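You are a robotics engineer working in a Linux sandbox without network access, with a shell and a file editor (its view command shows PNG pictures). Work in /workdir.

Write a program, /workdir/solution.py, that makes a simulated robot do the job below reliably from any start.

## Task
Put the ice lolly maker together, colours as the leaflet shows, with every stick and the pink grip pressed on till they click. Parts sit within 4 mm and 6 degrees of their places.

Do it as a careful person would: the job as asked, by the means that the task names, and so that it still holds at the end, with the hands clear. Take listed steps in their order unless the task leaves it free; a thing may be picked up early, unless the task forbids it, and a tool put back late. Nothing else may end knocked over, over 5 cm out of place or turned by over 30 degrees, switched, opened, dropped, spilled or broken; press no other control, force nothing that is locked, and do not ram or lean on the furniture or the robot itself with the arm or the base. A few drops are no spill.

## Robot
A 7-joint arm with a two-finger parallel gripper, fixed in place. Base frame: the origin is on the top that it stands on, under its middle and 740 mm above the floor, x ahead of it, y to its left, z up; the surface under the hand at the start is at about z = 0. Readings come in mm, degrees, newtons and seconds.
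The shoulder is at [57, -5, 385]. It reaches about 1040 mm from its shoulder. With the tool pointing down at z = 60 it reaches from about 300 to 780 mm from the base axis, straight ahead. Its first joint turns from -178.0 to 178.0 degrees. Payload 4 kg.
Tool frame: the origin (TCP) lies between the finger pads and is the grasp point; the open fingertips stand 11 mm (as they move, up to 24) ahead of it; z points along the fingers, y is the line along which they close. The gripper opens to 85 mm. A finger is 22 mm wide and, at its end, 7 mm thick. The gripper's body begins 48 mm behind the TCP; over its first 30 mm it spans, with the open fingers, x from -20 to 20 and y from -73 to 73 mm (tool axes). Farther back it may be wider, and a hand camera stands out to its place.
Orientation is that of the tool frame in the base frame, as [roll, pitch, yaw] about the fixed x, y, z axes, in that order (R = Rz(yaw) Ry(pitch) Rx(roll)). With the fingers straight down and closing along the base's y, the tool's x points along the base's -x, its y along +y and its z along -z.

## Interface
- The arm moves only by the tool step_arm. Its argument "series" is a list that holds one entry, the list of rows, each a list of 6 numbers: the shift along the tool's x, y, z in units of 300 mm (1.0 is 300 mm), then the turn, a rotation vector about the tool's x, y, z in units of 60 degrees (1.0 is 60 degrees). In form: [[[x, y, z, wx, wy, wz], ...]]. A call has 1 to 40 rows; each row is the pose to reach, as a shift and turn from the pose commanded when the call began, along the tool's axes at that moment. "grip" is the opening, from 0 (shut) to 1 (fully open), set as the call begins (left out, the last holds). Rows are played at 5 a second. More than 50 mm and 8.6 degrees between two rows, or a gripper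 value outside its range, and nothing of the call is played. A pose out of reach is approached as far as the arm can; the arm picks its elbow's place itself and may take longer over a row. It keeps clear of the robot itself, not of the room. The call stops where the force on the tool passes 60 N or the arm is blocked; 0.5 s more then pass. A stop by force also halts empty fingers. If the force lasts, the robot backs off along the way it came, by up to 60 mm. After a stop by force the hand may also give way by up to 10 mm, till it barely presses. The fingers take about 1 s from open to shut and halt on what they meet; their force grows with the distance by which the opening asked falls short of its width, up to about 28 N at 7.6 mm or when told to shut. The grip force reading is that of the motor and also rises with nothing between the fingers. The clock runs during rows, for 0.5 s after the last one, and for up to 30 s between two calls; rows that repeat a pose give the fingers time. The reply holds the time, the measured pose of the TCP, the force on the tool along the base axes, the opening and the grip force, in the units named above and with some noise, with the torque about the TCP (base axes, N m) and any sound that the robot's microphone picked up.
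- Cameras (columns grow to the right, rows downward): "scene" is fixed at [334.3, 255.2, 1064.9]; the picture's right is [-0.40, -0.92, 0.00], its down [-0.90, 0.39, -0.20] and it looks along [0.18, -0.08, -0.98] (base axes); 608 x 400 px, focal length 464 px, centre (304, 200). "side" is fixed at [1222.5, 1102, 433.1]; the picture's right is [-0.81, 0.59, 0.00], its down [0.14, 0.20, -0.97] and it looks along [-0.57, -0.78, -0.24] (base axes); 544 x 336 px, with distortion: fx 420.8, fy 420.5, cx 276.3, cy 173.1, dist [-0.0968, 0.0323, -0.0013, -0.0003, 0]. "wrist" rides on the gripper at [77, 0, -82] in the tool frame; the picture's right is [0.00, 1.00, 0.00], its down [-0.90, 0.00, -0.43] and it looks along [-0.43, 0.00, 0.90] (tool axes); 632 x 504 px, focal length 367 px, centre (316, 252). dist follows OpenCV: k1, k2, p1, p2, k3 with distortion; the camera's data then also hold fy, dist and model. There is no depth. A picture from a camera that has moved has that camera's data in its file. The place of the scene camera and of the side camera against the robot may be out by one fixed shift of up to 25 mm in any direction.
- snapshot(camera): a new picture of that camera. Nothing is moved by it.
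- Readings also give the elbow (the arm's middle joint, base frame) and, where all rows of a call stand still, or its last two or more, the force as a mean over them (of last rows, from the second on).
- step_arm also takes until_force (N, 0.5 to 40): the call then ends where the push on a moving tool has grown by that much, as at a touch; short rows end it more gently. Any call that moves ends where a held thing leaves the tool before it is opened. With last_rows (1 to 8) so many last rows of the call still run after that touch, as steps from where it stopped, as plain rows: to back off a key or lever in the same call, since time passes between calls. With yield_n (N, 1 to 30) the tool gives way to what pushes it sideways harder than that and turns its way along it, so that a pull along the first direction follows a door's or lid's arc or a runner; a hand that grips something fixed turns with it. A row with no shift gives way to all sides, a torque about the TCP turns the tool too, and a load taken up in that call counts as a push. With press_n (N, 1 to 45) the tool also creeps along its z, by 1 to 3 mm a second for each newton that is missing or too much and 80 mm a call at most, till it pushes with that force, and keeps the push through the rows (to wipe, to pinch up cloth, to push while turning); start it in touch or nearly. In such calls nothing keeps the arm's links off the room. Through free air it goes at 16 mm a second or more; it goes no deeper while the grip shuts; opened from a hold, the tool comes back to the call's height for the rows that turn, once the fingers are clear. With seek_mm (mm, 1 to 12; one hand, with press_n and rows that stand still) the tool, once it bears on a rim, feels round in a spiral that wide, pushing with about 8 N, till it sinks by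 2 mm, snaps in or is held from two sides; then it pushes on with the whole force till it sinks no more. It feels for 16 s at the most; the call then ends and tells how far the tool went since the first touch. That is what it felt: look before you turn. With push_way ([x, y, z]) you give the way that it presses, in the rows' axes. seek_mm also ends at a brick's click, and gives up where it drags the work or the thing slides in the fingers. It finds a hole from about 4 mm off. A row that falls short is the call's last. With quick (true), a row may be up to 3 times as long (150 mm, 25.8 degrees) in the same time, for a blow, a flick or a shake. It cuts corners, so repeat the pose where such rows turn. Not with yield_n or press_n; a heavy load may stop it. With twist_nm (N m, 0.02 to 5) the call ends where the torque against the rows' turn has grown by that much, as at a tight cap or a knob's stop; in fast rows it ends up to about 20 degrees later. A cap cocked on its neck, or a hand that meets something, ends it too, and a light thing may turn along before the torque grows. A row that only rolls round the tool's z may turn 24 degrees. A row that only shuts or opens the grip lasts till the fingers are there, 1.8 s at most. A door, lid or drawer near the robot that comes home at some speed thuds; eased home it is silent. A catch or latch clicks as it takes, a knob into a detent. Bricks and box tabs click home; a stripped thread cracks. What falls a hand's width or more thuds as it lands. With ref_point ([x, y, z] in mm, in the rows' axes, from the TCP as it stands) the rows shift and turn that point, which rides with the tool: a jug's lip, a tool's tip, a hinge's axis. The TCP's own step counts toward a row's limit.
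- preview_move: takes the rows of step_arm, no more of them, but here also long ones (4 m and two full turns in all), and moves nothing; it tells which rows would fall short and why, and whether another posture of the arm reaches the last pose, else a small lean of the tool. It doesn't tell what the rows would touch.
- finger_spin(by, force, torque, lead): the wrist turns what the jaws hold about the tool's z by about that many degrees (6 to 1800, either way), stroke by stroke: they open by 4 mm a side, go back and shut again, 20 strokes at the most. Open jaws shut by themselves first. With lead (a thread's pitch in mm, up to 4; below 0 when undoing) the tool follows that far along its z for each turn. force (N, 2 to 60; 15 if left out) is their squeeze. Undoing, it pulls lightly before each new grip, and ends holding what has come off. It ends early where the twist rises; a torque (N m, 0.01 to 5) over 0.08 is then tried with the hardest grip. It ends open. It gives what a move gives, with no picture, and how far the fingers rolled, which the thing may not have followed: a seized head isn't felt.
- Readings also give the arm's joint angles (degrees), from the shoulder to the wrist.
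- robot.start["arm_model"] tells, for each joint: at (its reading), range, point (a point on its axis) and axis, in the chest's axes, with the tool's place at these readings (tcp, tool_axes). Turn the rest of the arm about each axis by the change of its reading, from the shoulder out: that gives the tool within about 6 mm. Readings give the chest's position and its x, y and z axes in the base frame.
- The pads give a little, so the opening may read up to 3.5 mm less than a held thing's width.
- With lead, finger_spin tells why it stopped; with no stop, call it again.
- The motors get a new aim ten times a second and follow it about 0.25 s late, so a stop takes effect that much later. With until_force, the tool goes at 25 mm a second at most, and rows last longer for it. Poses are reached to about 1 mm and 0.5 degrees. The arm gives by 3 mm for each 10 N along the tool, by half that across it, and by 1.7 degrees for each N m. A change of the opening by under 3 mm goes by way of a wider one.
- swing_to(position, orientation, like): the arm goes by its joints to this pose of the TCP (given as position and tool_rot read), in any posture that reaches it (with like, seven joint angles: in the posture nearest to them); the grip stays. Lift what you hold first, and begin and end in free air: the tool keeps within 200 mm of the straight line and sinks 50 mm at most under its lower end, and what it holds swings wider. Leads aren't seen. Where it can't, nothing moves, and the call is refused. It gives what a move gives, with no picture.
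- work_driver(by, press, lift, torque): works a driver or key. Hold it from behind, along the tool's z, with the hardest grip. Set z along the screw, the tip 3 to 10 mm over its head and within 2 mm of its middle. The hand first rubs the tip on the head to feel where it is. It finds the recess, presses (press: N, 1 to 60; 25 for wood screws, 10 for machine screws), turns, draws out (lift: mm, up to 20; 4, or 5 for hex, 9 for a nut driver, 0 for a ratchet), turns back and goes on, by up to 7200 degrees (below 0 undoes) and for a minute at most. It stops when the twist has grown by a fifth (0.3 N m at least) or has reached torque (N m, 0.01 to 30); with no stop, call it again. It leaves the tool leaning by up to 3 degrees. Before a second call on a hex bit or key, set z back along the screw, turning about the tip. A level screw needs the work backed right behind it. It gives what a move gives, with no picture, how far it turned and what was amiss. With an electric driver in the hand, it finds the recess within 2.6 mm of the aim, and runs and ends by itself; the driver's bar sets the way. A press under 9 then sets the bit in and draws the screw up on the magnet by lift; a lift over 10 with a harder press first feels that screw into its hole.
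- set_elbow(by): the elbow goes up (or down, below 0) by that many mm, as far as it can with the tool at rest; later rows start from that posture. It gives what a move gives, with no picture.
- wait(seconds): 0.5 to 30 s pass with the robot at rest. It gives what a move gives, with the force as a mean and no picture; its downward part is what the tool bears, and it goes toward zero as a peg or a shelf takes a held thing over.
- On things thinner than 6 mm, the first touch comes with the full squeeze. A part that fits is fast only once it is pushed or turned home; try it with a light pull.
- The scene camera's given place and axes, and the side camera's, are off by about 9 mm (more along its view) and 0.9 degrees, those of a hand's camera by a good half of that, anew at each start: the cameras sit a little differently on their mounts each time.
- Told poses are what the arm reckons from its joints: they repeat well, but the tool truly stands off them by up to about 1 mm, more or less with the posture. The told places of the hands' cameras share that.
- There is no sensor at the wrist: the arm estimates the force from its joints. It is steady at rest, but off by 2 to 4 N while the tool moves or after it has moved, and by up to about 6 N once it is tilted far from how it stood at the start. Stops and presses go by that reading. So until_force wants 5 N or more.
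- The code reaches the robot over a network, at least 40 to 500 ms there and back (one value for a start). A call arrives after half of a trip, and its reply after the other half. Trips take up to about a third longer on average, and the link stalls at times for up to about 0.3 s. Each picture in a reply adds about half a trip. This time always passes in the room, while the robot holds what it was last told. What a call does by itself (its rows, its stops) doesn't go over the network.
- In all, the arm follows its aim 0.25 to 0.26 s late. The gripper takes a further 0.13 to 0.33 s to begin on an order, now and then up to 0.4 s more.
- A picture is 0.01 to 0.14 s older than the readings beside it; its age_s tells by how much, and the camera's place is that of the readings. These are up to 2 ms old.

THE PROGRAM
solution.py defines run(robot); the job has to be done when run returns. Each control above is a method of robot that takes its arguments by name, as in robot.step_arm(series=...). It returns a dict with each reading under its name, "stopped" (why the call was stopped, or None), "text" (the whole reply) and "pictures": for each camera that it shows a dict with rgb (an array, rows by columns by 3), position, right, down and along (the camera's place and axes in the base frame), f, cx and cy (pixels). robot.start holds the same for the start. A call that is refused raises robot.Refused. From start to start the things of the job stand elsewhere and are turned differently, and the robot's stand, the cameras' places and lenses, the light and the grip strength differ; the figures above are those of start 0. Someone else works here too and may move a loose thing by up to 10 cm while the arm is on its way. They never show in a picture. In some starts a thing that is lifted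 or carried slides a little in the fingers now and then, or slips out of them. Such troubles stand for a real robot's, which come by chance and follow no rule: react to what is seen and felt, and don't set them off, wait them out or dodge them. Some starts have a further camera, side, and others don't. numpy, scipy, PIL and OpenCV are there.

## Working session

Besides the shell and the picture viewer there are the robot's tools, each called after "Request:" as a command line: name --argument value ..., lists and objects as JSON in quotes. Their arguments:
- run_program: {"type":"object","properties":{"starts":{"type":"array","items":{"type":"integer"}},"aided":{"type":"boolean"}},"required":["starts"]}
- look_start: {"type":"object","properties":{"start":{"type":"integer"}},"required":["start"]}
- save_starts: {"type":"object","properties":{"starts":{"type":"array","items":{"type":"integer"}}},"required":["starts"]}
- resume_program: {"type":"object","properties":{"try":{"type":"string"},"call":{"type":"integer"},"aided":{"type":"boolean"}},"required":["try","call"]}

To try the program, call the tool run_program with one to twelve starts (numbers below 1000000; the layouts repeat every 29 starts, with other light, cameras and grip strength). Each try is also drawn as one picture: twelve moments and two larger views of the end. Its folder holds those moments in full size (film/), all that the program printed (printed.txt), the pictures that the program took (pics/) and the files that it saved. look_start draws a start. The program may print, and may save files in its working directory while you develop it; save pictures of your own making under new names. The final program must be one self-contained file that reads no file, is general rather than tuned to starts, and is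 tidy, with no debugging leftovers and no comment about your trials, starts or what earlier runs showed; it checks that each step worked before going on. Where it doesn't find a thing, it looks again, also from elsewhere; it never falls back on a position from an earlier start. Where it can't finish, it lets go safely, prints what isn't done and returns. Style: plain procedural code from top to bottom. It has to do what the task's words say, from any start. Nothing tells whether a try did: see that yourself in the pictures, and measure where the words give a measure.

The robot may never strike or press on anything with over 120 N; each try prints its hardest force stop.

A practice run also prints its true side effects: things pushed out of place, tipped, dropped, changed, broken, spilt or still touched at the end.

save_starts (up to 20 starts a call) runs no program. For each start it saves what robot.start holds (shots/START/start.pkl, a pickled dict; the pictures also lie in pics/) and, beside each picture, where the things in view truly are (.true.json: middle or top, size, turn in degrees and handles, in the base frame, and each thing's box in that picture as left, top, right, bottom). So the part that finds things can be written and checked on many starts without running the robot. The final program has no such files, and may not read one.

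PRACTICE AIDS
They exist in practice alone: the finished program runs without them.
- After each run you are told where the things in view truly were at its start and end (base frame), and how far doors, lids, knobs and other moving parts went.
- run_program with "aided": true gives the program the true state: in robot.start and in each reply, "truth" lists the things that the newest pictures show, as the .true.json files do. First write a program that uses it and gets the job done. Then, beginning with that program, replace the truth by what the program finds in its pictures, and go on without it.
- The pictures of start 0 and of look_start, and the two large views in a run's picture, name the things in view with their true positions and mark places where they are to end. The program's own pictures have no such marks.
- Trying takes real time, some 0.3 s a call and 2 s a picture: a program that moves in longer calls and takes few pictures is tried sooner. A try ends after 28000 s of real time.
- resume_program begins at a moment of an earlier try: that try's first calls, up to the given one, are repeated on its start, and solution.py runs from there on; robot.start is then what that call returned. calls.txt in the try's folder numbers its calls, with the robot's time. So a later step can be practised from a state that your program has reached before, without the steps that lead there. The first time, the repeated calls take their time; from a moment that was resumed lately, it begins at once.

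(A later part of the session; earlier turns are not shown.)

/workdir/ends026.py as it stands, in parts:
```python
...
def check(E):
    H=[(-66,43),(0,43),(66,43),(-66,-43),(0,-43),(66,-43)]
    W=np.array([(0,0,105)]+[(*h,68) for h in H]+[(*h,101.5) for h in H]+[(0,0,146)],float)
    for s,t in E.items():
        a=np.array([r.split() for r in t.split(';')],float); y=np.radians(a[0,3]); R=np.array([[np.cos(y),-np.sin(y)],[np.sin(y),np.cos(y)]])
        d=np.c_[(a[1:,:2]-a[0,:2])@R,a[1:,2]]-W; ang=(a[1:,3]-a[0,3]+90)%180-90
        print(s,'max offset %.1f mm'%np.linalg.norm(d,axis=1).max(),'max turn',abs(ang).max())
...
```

Request:
run_program --starts '[312,313,314,315,316,317,318,319,320]'

```text
start 312: the program ran to its end; ended at 928 s after 420 calls; force stops 0; side effects: none; picture: runs/027_start312/film.png
truly, at the start (base frame, mm): pale blue deck plate middle [241.0, 793.0, 33.0], turned -9.0 degrees; red lolly mould middle [410.0, 355.0, 60.0], turned 103.0 degrees; orange lolly mould middle [220.0, 680.0, 60.0], turned 0.0 degrees; yellow lolly mould middle [380.0, 615.0, 60.0], turned 0.0 degrees; green lolly mould middle [375.0, 469.0, 60.0], turned -146.0 degrees; blue lolly mould middle [380.0, 680.0, 60.0], turned 0.0 degrees; purple lolly mould middle [377.0, 537.0, 60.0], turned 106.0 degrees; red lolly stick middle [300.0, 195.0, 74.0], turned -90.0 degrees; orange lolly stick middle [370.0, 280.0, 74.0], turned -90.0 degrees; yellow lolly stick middle [-46.0, 305.0, 16.0], turned -75.0 degrees; green lolly stick middle [402.0, 114.0, 36.0], turned -62.0 degrees; blue lolly stick middle [277.0, 133.0, 36.0], turned 165.0 degrees; purple lolly stick middle [355.0, 399.0, 34.0], turned -88.0 degrees; pink carrying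 grip middle [183.0, 135.0, 48.0], turned 105.0 degrees; white lolly stand middle [235.0, 455.0, 82.0], turned -90.0 degrees; walnut drying board middle [290.0, 455.0, 40.0], turned -90.0 degrees
truly, at the end (base frame, mm): pale blue deck plate middle [235.0, 456.0, 105.0], turned -90.0 degrees; red lolly mould middle [278.0, 523.0, 68.0], turned 90.0 degrees; orange lolly mould middle [278.0, 456.0, 68.0], turned 90.0 degrees; yellow lolly mould middle [278.0, 391.0, 68.0], turned 90.0 degrees; green lolly mould middle [193.0, 522.0, 68.0], turned -90.0 degrees; blue lolly mould middle [192.0, 456.0, 68.0], turned 89.0 degrees; purple lolly mould middle [192.0, 391.0, 68.0], turned -90.0 degrees; red lolly stick middle [278.0, 523.0, 102.0], turned 90.0 degrees; orange lolly stick middle [278.0, 456.0, 102.0], turned 90.0 degrees; yellow lolly stick middle [278.0, 392.0, 102.0], turned 90.0 degrees; green lolly stick middle [193.0, 522.0, 102.0], turned 90.0 degrees; blue lolly stick middle [192.0, 456.0, 101.0], turned 90.0 degrees; purple lolly stick middle [192.0, 390.0, 101.0], turned 90.0 degrees; pink carrying grip middle [235.0, 456.0, 146.0], turned 90.0 degrees; white lolly stand middle [235.0, 456.0, 82.0], turned -90.0 degrees; walnut drying board middle [290.0, 455.0, 40.0], turned -90.0 degrees
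yellow stick: the yellow stick isn't where it was
blue stick: the blue stick isn't where it was
The lolly maker is put together.

start 313: the program ran to its end; ended at 773 s after 391 calls; force stops 0; side effects: none; picture: runs/027_start313/film.png
truly, at the start (base frame, mm): pale blue deck plate middle [147.0, 284.0, 33.0], turned 45.0 degrees; red lolly mould middle [216.0, 95.0, 60.0], turned 45.0 degrees; orange lolly mould middle [170.0, 141.0, 60.0], turned 45.0 degrees; yellow lolly mould middle [388.0, 91.0, 60.0], turned -53.0 degrees; green lolly mould middle [226.0, 198.0, 60.0], turned 45.0 degrees; blue lolly mould middle [450.0, 40.0, 60.0], turned -113.0 degrees; purple lolly mould middle [384.0, 170.0, 60.0], turned 125.0 degrees; red lolly stick middle [569.0, -145.0, 74.0], turned -45.0 degrees; orange lolly stick middle [559.0, -35.0, 74.0], turned -45.0 degrees; yellow lolly stick middle [575.0, -248.0, 36.0], turned 126.0 degrees; green lolly stick middle [512.0, 19.0, 36.0], turned 155.0 degrees; blue lolly stick middle [520.0, -194.0, 74.0], turned -45.0 degrees; purple lolly stick middle [509.0, -85.0, 74.0], turned -45.0 degrees; pink carrying grip middle [675.0, -213.0, 48.0], turned 120.0 degrees; white lolly stand middle [339.0, -7.0, 82.0], turned -45.0 degrees; walnut drying board middle [378.0, 32.0, 40.0], turned -45.0 degrees
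truly, at the end (base frame, mm): pale blue deck plate middle [341.0, -7.0, 105.0], turned -45.0 degrees; red lolly mould middle [325.0, 70.0, 68.0], turned -45.0 degrees; orange lolly mould middle [371.0, 23.0, 68.0], turned -45.0 degrees; yellow lolly mould middle [419.0, -23.0, 68.0], turned -45.0 degrees; green lolly mould middle [265.0, 9.0, 68.0], turned -45.0 degrees; blue lolly mould middle [312.0, -37.0, 68.0], turned 135.0 degrees; purple lolly mould middle [357.0, -84.0, 68.0], turned -45.0 degrees; red lolly stick middle [326.0, 70.0, 102.0], turned -44.0 degrees; orange lolly stick middle [371.0, 23.0, 102.0], turned 135.0 degrees; yellow lolly stick middle [419.0, -23.0, 102.0], turned -45.0 degrees; green lolly stick middle [264.0, 10.0, 102.0], turned 135.0 degrees; blue lolly stick middle [312.0, -37.0, 101.0], turned -45.0 degrees; purple lolly stick middle [357.0, -84.0, 101.0], turned -45.0 degrees; pink carrying grip middle [340.0, -7.0, 146.0], turned 135.0 degrees; white lolly stand middle [340.0, -7.0, 82.0], turned -45.0 degrees; walnut drying board middle [378.0, 32.0, 40.0], turned -45.0 degrees
purple mould: the purple mould has slipped out of the fingers
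green stick: the green stick isn't where it was
The lolly maker is put together.

start 314: the program ran to its end; ended at 980 s after 474 calls; force stops 0; side effects: none; picture: runs/027_start314/film.png
truly, at the start (base frame, mm): pale blue deck plate middle [779.0, 348.0, 33.0], turned -45.0 degrees; red lolly mould middle [569.0, 34.0, 60.0], turned 49.0 degrees; orange lolly mould middle [614.0, 377.0, 60.0], turned 49.0 degrees; yellow lolly mould middle [486.0, -1.0, 60.0], turned -68.0 degrees; green lolly mould middle [693.0, 269.0, 60.0], turned -45.0 degrees; blue lolly mould middle [750.0, 212.0, 60.0], turned -45.0 degrees; purple lolly mould middle [647.0, 223.0, 60.0], turned -45.0 degrees; red lolly stick middle [245.0, 2.0, 36.0], turned -48.0 degrees; orange lolly stick middle [460.0, -64.0, 74.0], turned -135.0 degrees; yellow lolly stick middle [361.0, 35.0, 74.0], turned -135.0 degrees; green lolly stick middle [291.0, -121.0, 36.0], turned -91.0 degrees; blue lolly stick middle [222.0, -59.0, 36.0], turned -122.0 degrees; purple lolly stick middle [619.0, 109.0, 36.0], turned -23.0 degrees; pink carrying grip middle [338.0, -215.0, 48.0], turned -60.0 degrees; white lolly stand middle [488.0, 156.0, 82.0], turned -135.0 degrees; walnut drying board middle [527.0, 117.0, 40.0], turned -135.0 degrees
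truly, at the end (base frame, mm): pale blue deck plate middle [489.0, 153.0, 105.0], turned 45.0 degrees; red lolly mould middle [566.0, 169.0, 68.0], turned -135.0 degrees; orange lolly mould middle [519.0, 122.0, 68.0], turned -135.0 degrees; yellow lolly mould middle [472.0, 75.0, 68.0], turned -135.0 degrees; green lolly mould middle [504.0, 229.0, 68.0], turned 47.0 degrees; blue lolly mould middle [458.0, 182.0, 68.0], turned -135.0 degrees; purple lolly mould middle [411.0, 135.0, 68.0], turned 46.0 degrees; red lolly stick middle [566.0, 168.0, 102.0], turned -135.0 degrees; orange lolly stick middle [520.0, 122.0, 102.0], turned 45.0 degrees; yellow lolly stick middle [473.0, 75.0, 102.0], turned 45.0 degrees; green lolly stick middle [504.0, 229.0, 102.0], turned -135.0 degrees; blue lolly stick middle [458.0, 183.0, 102.0], turned 45.0 degrees; purple lolly stick middle [411.0, 136.0, 101.0], turned 44.0 degrees; pink carrying grip middle [489.0, 153.0, 146.0], turned 45.0 degrees; white lolly stand middle [489.0, 153.0, 82.0], turned -135.0 degrees; walnut drying board middle [528.0, 115.0, 40.0], turned -135.0 degrees
green stick: the arm stopped on its way
green stick: the green stick has slipped out of the fingers
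blue stick: the blue stick isn't where it was
The lolly maker is put together.

start 315: the program ran to its end; ended at 979 s after 427 calls; force stops 0; side effects: none; picture: runs/027_start315/film.png
truly, at the start (base frame, mm): pale blue deck plate middle [744.0, 312.0, 33.0], turned -45.0 degrees; red lolly mould middle [559.0, 326.0, 60.0], turned 40.0 degrees; orange lolly mould middle [601.0, 290.0, 60.0], turned -45.0 degrees; yellow lolly mould middle [489.0, -40.0, 60.0], turned -105.0 degrees; green lolly mould middle [607.0, 124.0, 60.0], turned 133.0 degrees; blue lolly mould middle [714.0, 177.0, 60.0], turned -45.0 degrees; purple lolly mould middle [579.0, 29.0, 60.0], turned -176.0 degrees; red lolly stick middle [254.0, -165.0, 36.0], turned 143.0 degrees; orange lolly stick middle [424.0, -99.0, 74.0], turned -135.0 degrees; yellow lolly stick middle [325.0, 0.0, 74.0], turned -135.0 degrees; green lolly stick middle [364.0, -159.0, 74.0], turned -135.0 degrees; blue lolly stick middle [207.0, -115.0, 36.0], turned -96.0 degrees; purple lolly stick middle [301.0, -218.0, 36.0], turned 77.0 degrees; pink carrying grip middle [228.0, -12.0, 48.0], turned 59.0 degrees; white lolly stand middle [453.0, 120.0, 82.0], turned -135.0 degrees; walnut drying board middle [491.0, 81.0, 40.0], turned -135.0 degrees
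truly, at the end (base frame, mm): pale blue deck plate middle [453.0, 120.0, 105.0], turned 44.0 degrees; red lolly mould middle [531.0, 135.0, 68.0], turned -136.0 degrees; orange lolly mould middle [483.0, 88.0, 68.0], turned -135.0 degrees; yellow lolly mould middle [436.0, 42.0, 68.0], turned 44.0 degrees; green lolly mould middle [469.0, 197.0, 68.0], turned -135.0 degrees; blue lolly mould middle [422.0, 150.0, 68.0], turned 44.0 degrees; purple lolly mould middle [375.0, 104.0, 68.0], turned 44.0 degrees; red lolly stick middle [531.0, 135.0, 102.0], turned -135.0 degrees; orange lolly stick middle [483.0, 89.0, 102.0], turned -135.0 degrees; yellow lolly stick middle [436.0, 43.0, 102.0], turned -135.0 degrees; green lolly stick middle [470.0, 197.0, 102.0], turned 45.0 degrees; blue lolly stick middle [422.0, 151.0, 101.0], turned 46.0 degrees; purple lolly stick middle [375.0, 105.0, 101.0], turned 44.0 degrees; pink carrying grip middle [453.0, 120.0, 146.0], turned 45.0 degrees; white lolly stand middle [453.0, 120.0, 82.0], turned -135.0 degrees; walnut drying board middle [491.0, 81.0, 40.0], turned -135.0 degrees
purple stick: the purple stick has slipped out of the fingers
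The lolly maker is put together.

start 316: the program ran to its end; ended at 1097 s after 434 calls; force stops 0; side effects: none; picture: runs/027_start316/film.png
truly, at the start (base frame, mm): pale blue deck plate middle [815.0, 383.0, 33.0], turned -45.0 degrees; red lolly mould middle [578.0, 75.0, 60.0], turned -54.0 degrees; orange lolly mould middle [672.0, 360.0, 60.0], turned -45.0 degrees; yellow lolly mould middle [624.0, 114.0, 60.0], turned 60.0 degrees; green lolly mould middle [728.0, 304.0, 60.0], turned -45.0 degrees; blue lolly mould middle [685.0, 164.0, 60.0], turned 7.0 degrees; purple lolly mould middle [682.0, 258.0, 60.0], turned -45.0 degrees; red lolly stick middle [402.0, -179.0, 36.0], turned -142.0 degrees; orange lolly stick middle [495.0, -28.0, 74.0], turned -135.0 degrees; yellow lolly stick middle [204.0, 178.0, 28.0], turned -46.0 degrees; green lolly stick middle [253.0, -22.0, 36.0], turned 173.0 degrees; blue lolly stick middle [336.0, 11.0, 74.0], turned -135.0 degrees; purple lolly stick middle [555.0, 23.0, 36.0], turned 67.0 degrees; pink carrying grip middle [332.0, -134.0, 48.0], turned 92.0 degrees; white lolly stand middle [523.0, 191.0, 82.0], turned -135.0 degrees; walnut drying board middle [562.0, 152.0, 40.0], turned -135.0 degrees
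truly, at the end (base frame, mm): pale blue deck plate middle [523.0, 192.0, 105.0], turned -135.0 degrees; red lolly mould middle [601.0, 209.0, 68.0], turned 45.0 degrees; orange lolly mould middle [554.0, 163.0, 68.0], turned 45.0 degrees; yellow lolly mould middle [506.0, 115.0, 68.0], turned -135.0 degrees; green lolly mould middle [540.0, 270.0, 68.0], turned 45.0 degrees; blue lolly mould middle [492.0, 223.0, 68.0], turned 45.0 degrees; purple lolly mould middle [445.0, 176.0, 68.0], turned 45.0 degrees; red lolly stick middle [601.0, 210.0, 102.0], turned 45.0 degrees; orange lolly stick middle [555.0, 163.0, 102.0], turned 45.0 degrees; yellow lolly stick middle [506.0, 114.0, 102.0], turned -135.0 degrees; green lolly stick middle [541.0, 270.0, 102.0], turned -135.0 degrees; blue lolly stick middle [492.0, 223.0, 101.0], turned -135.0 degrees; purple lolly stick middle [446.0, 177.0, 101.0], turned 46.0 degrees; pink carrying grip middle [524.0, 192.0, 146.0], turned -135.0 degrees; lolly leaflet middle [761.0, -27.0, 133.0], turned -132.0 degrees; walnut drying board middle [562.0, 152.0, 40.0], turned -135.0 degrees
orange mould: the arm stopped on its way
orange mould: the orange mould has slipped out of the fingers
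The lolly maker is put together.

start 317: the program ran to its end; ended at 1111 s after 454 calls; force stops 0; side effects: none; picture: runs/027_start317/film.png
truly, at the start (base frame, mm): pale blue deck plate middle [797.0, -305.0, 33.0], turned -90.0 degrees; red lolly mould middle [635.0, -163.0, 60.0], turned -176.0 degrees; orange lolly mould middle [680.0, -220.0, 60.0], turned -90.0 degrees; yellow lolly mould middle [615.0, -380.0, 60.0], turned -90.0 degrees; green lolly mould middle [680.0, -300.0, 60.0], turned -90.0 degrees; blue lolly mould middle [680.0, -380.0, 60.0], turned -90.0 degrees; purple lolly mould middle [557.0, -382.0, 60.0], turned 136.0 degrees; red lolly stick middle [86.0, -219.0, 36.0], turned -160.0 degrees; orange lolly stick middle [486.0, -361.0, 36.0], turned -162.0 degrees; yellow lolly stick middle [229.0, -165.0, 36.0], turned 90.0 degrees; green lolly stick middle [195.0, -370.0, 74.0], turned -180.0 degrees; blue lolly stick middle [77.0, -387.0, 36.0], turned 148.0 degrees; purple lolly stick middle [376.0, -369.0, 36.0], turned 162.0 degrees; pink carrying grip middle [71.0, -304.0, 48.0], turned 173.0 degrees; lolly leaflet middle [419.0, -581.0, 133.0], turned -178.0 degrees; white lolly stand middle [455.0, -235.0, 82.0], turned -180.0 degrees
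truly, at the end (base frame, mm): pale blue deck plate middle [455.0, -234.0, 105.0], turned 0.0 degrees; red lolly mould middle [522.0, -276.0, 68.0], turned -179.0 degrees; orange lolly mould middle [455.0, -277.0, 68.0], turned 1.0 degrees; yellow lolly mould middle [389.0, -277.0, 68.0], turned 1.0 degrees; green lolly mould middle [521.0, -190.0, 68.0], turned 0.0 degrees; blue lolly mould middle [455.0, -190.0, 68.0], turned 0.0 degrees; purple lolly mould middle [389.0, -190.0, 68.0], turned 180.0 degrees; red lolly stick middle [521.0, -276.0, 102.0], turned -178.0 degrees; orange lolly stick middle [455.0, -277.0, 102.0], turned -178.0 degrees; yellow lolly stick middle [390.0, -277.0, 102.0], turned -179.0 degrees; green lolly stick middle [521.0, -190.0, 101.0], turned 0.0 degrees; blue lolly stick middle [454.0, -190.0, 101.0], turned 0.0 degrees; purple lolly stick middle [388.0, -190.0, 101.0], turned 0.0 degrees; pink carrying grip middle [455.0, -234.0, 146.0], turned 180.0 degrees; walnut drying board middle [455.0, -290.0, 40.0], turned 180.0 degrees; white lolly stand middle [455.0, -234.0, 82.0], turned 180.0 degrees
The lolly maker is put together.

start 318: the program ran to its end; ended at 1033 s after 440 calls; force stops 0; side effects: none; picture: runs/027_start318/film.png
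truly, at the start (base frame, mm): pale blue deck plate middle [305.0, 797.0, 33.0], turned 0.0 degrees; red lolly mould middle [220.0, 615.0, 60.0], turned 0.0 degrees; orange lolly mould middle [171.0, 704.0, 60.0], turned -89.0 degrees; yellow lolly mould middle [380.0, 615.0, 60.0], turned 0.0 degrees; green lolly mould middle [300.0, 680.0, 60.0], turned 0.0 degrees; blue lolly mould middle [380.0, 680.0, 60.0], turned 0.0 degrees; purple lolly mould middle [300.0, 615.0, 60.0], turned 0.0 degrees; red lolly stick middle [450.0, 240.0, 17.0], turned 90.0 degrees; orange lolly stick middle [370.0, 280.0, 74.0], turned -90.0 degrees; yellow lolly stick middle [372.0, 347.0, 36.0], turned 75.0 degrees; green lolly stick middle [423.0, 71.0, 38.0], turned 90.0 degrees; blue lolly stick middle [391.0, 428.0, 36.0], turned -166.0 degrees; purple lolly stick middle [372.0, 503.0, 36.0], turned -132.0 degrees; pink carrying grip middle [259.0, 79.0, 48.0], turned -162.0 degrees; white lolly stand middle [235.0, 455.0, 82.0], turned -90.0 degrees; walnut drying board middle [290.0, 455.0, 40.0], turned -90.0 degrees
truly, at the end (base frame, mm): pale blue deck plate middle [235.0, 455.0, 105.0], turned 90.0 degrees; red lolly mould middle [278.0, 522.0, 68.0], turned 90.0 degrees; orange lolly mould middle [278.0, 455.0, 68.0], turned -90.0 degrees; yellow lolly mould middle [278.0, 390.0, 68.0], turned 90.0 degrees; green lolly mould middle [191.0, 522.0, 68.0], turned -90.0 degrees; blue lolly mould middle [191.0, 455.0, 68.0], turned 90.0 degrees; purple lolly mould middle [191.0, 389.0, 68.0], turned 90.0 degrees; red lolly stick middle [278.0, 523.0, 102.0], turned 90.0 degrees; orange lolly stick middle [278.0, 456.0, 102.0], turned 90.0 degrees; yellow lolly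 stick middle [278.0, 390.0, 102.0], turned -90.0 degrees; green lolly stick middle [191.0, 522.0, 101.0], turned -90.0 degrees; blue lolly stick middle [191.0, 455.0, 101.0], turned 91.0 degrees; purple lolly stick middle [191.0, 389.0, 101.0], turned 91.0 degrees; pink carrying grip middle [234.0, 455.0, 146.0], turned -90.0 degrees; white lolly stand middle [234.0, 455.0, 82.0], turned -90.0 degrees; walnut drying board middle [290.0, 455.0, 40.0], turned -90.0 degrees
green stick: the arm stopped on its way
green stick: the green stick has slipped out of the fingers
The lolly maker is put together.

start 319: the program ran to its end; ended at 879 s after 384 calls; force stops 0; side effects: none; picture: runs/027_start319/film.png
truly, at the start (base frame, mm): pale blue deck plate middle [779.0, 348.0, 33.0], turned -45.0 degrees; red lolly mould middle [502.0, -10.0, 60.0], turned -121.0 degrees; orange lolly mould middle [636.0, 325.0, 60.0], turned -45.0 degrees; yellow lolly mould middle [704.0, 166.0, 60.0], turned -45.0 degrees; green lolly mould middle [693.0, 269.0, 60.0], turned -45.0 degrees; blue lolly mould middle [750.0, 212.0, 60.0], turned -45.0 degrees; purple lolly mould middle [623.0, 132.0, 60.0], turned -77.0 degrees; red lolly stick middle [556.0, 48.0, 36.0], turned 74.0 degrees; orange lolly stick middle [460.0, -64.0, 74.0], turned -135.0 degrees; yellow lolly stick middle [361.0, 35.0, 74.0], turned -135.0 degrees; green lolly stick middle [369.0, -176.0, 36.0], turned -133.0 degrees; blue lolly stick middle [301.0, -25.0, 74.0], turned -135.0 degrees; purple lolly stick middle [410.0, -14.0, 74.0], turned -135.0 degrees; pink carrying grip middle [307.0, -205.0, 48.0], turned 179.0 degrees; lolly leaflet middle [782.0, -49.0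, 133.0], turned -140.0 degrees
truly, at the end (base frame, mm): pale blue deck plate middle [489.0, 155.0, 105.0], turned -135.0 degrees; red lolly mould middle [567.0, 171.0, 68.0], turned -135.0 degrees; orange lolly mould middle [520.0, 125.0, 68.0], turned -135.0 degrees; yellow lolly mould middle [473.0, 78.0, 68.0], turned 45.0 degrees; green lolly mould middle [505.0, 232.0, 68.0], turned 45.0 degrees; blue lolly mould middle [459.0, 185.0, 68.0], turned 45.0 degrees; purple lolly mould middle [412.0, 139.0, 68.0], turned -135.0 degrees; red lolly stick middle [567.0, 171.0, 102.0], turned 47.0 degrees; orange lolly stick middle [521.0, 125.0, 102.0], turned 45.0 degrees; yellow lolly stick middle [473.0, 78.0, 102.0], turned 45.0 degrees; green lolly stick middle [505.0, 232.0, 102.0], turned 45.0 degrees; blue lolly stick middle [459.0, 185.0, 101.0], turned -135.0 degrees; purple lolly stick middle [412.0, 139.0, 101.0], turned 45.0 degrees; pink carrying grip middle [489.0, 155.0, 146.0], turned -135.0 degrees; walnut drying board middle [527.0, 117.0, 40.0], turned -135.0 degrees; white lolly stand middle [489.0, 155.0, 82.0], turned -135.0 degrees
green stick: the green stick has slipped out of the fingers
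The lolly maker is put together.

start 320: the program ran to its end; ended at 1060 s after 467 calls; force stops 0; side effects: none; picture: runs/027_start320/film.png
truly, at the start (base frame, mm): pale blue deck plate middle [314.0, -785.0, 33.0], turned 43.0 degrees; red lolly mould middle [280.0, -590.0, 60.0], turned -135.0 degrees; orange lolly mould middle [121.0, -661.0, 60.0], turned 67.0 degrees; yellow lolly mould middle [166.0, -704.0, 60.0], turned -135.0 degrees; green lolly mould middle [269.0, -693.0, 60.0], turned -135.0 degrees; blue lolly mould middle [212.0, -749.0, 60.0], turned -135.0 degrees; purple lolly mould middle [223.0, -647.0, 60.0], turned -135.0 degrees; red lolly stick middle [-74.0, -350.0, 74.0], turned 135.0 degrees; orange lolly stick middle [-22.0, -553.0, 36.0], turned 55.0 degrees; yellow lolly stick middle [91.0, -334.0, 36.0], turned -124.0 degrees; green lolly stick middle [-73.0, -212.0, 36.0], turned 162.0 degrees; blue lolly stick middle [73.0, -604.0, 36.0], turned 84.0 degrees; purple lolly stick middle [7.0, -507.0, 34.0], turned 120.0 degrees; pink carrying grip middle [-179.0, -308.0, 48.0], turned -83.0 degrees; white lolly stand middle [156.0, -488.0, 82.0], turned 135.0 degrees; walnut drying board middle [117.0, -527.0, 40.0], turned 135.0 degrees
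truly, at the end (base frame, mm): pale blue deck plate middle [157.0, -488.0, 105.0], turned 135.0 degrees; red lolly mould middle [174.0, -565.0, 68.0], turned 135.0 degrees; orange lolly mould middle [128.0, -519.0, 68.0], turned 135.0 degrees; yellow lolly mould middle [79.0, -472.0, 68.0], turned 135.0 degrees; green lolly mould middle [234.0, -503.0, 68.0], turned -45.0 degrees; blue lolly mould middle [189.0, -458.0, 68.0], turned 135.0 degrees; purple lolly mould middle [141.0, -410.0, 68.0], turned 135.0 degrees; red lolly stick middle [174.0, -565.0, 102.0], turned -45.0 degrees; orange lolly stick middle [128.0, -520.0, 102.0], turned -45.0 degrees; yellow lolly stick middle [79.0, -472.0, 102.0], turned -46.0 degrees; green lolly stick middle [235.0, -504.0, 102.0], turned -45.0 degrees; blue lolly stick middle [189.0, -458.0, 101.0], turned -45.0 degrees; purple lolly stick middle [141.0, -411.0, 101.0], turned -45.0 degrees; pink carrying grip middle [156.0, -488.0, 146.0], turned -45.0 degrees; white lolly stand middle [156.0, -488.0, 82.0], turned 135.0 degrees; walnut drying board middle [117.0, -527.0, 40.0], turned 135.0 degrees
The lolly maker is put together.
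```

```bash
cd /workdir && md5sum solution.py && cat > ends027.py <<'EOF'
from ends026 import check
E={
312:"235 456 82 -90;235 456 105 -90;278 523 68 90;278 456 68 90;278 391 68 90;193 522 68 -90;192 456 68 89;192 391 68 -90;278 523 102 90;278 456 102 90;278 392 102 90;193 522 102 90;192 456 101 90;192 390 101 90;235 456 146 90",
313:"340 -7 82 -45;341 -7 105 -45;325 70 68 -45;371 23 68 -45;419 -23 68 -45;265 9 68 -45;312 -37 68 135;357 -84 68 -45;326 70 102 -44;371 23 102 135;419 -23 102 -45;264 10 102 135;312 -37 101 -45;357 -84 101 -45;340 -7 146 135",
314:"489 153 82 -135;489 153 105 45;566 169 68 -135;519 122 68 -135;472 75 68 -135;504 229 68 47;458 182 68 -135;411 135 68 46;566 168 102 -135;520 122 102 45;473 75 102 45;504 229 102 -135;458 183 102 45;411 136 101 44;489 153 146 45",
315:"453 120 82 -135;453 120 105 44;531 135 68 -136;483 88 68 -135;436 42 68 44;469 197 68 -135;422 150 68 44;375 104 68 44;531 135 102 -135;483 89 102 -135;436 43 102 -135;470 197 102 45;422 151 101 46;375 105 101 44;453 120 146 45",
316:"524 192 82 -135;523 192 105 -135;601 209 68 45;554 163 68 45;506 115 68 -135;540 270 68 45;492 223 68 45;445 176 68 45;601 210 102 45;555 163 102 45;506 114 102 -135;541 270 102 -135;492 223 101 -135;446 177 101 46;524 192 146 -135",
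317:"455 -234 82 180;455 -234 105 0;522 -276 68 -179;455 -277 68 1;389 -277 68 1;521 -190 68 0;455 -190 68 0;389 -190 68 180;521 -276 102 -178;455 -277 102 -178;390 -277 102 -179;521 -190 101 0;454 -190 101 0;388 -190 101 0;455 -234 146 180",
318:"234 455 82 -90;235 455 105 90;278 522 68 90;278 455 68 -90;278 390 68 90;191 522 68 -90;191 455 68 90;191 389 68 90;278 523 102 90;278 456 102 90;278 390 102 -90;191 522 101 -90;191 455 101 91;191 389 101 91;234 455 146 -90",
319:"489 155 82 -135;489 155 105 -135;567 171 68 -135;520 125 68 -135;473 78 68 45;505 232 68 45;459 185 68 45;412 139 68 -135;567 171 102 47;521 125 102 45;473 78 102 45;505 232 102 45;459 185 101 -135;412 139 101 45;489 155 146 -135",
320:"156 -488 82 135;157 -488 105 135;174 -565 68 135;128 -519 68 135;79 -472 68 135;234 -503 68 -45;189 -458 68 135;141 -410 68 135;174 -565 102 -45;128 -520 102 -45;79 -472 102 -46;235 -504 102 -45;189 -458 101 -45;141 -411 101 -45;156 -488 146 -45"}
check(E)  # 316: the stand wasn't listed at the end; the grip's place on its post stands in for it
EOF
python3 ends027.py
```

```text
5c7558f104cd61c1ccd5648ea8b63b6b  solution.py
312 max offset 2.1 mm max turn 1.0
313 max offset 2.5 mm max turn 1.0
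314 max offset 2.0 mm max turn 2.0
315 max offset 1.6 mm max turn 1.0
316 max offset 2.0 mm max turn 1.0
317 max offset 1.5 mm max turn 2.0
318 max offset 2.3 mm max turn 1.0
319 max offset 1.7 mm max turn 2.0
320 max offset 2.9 mm max turn 1.0
```

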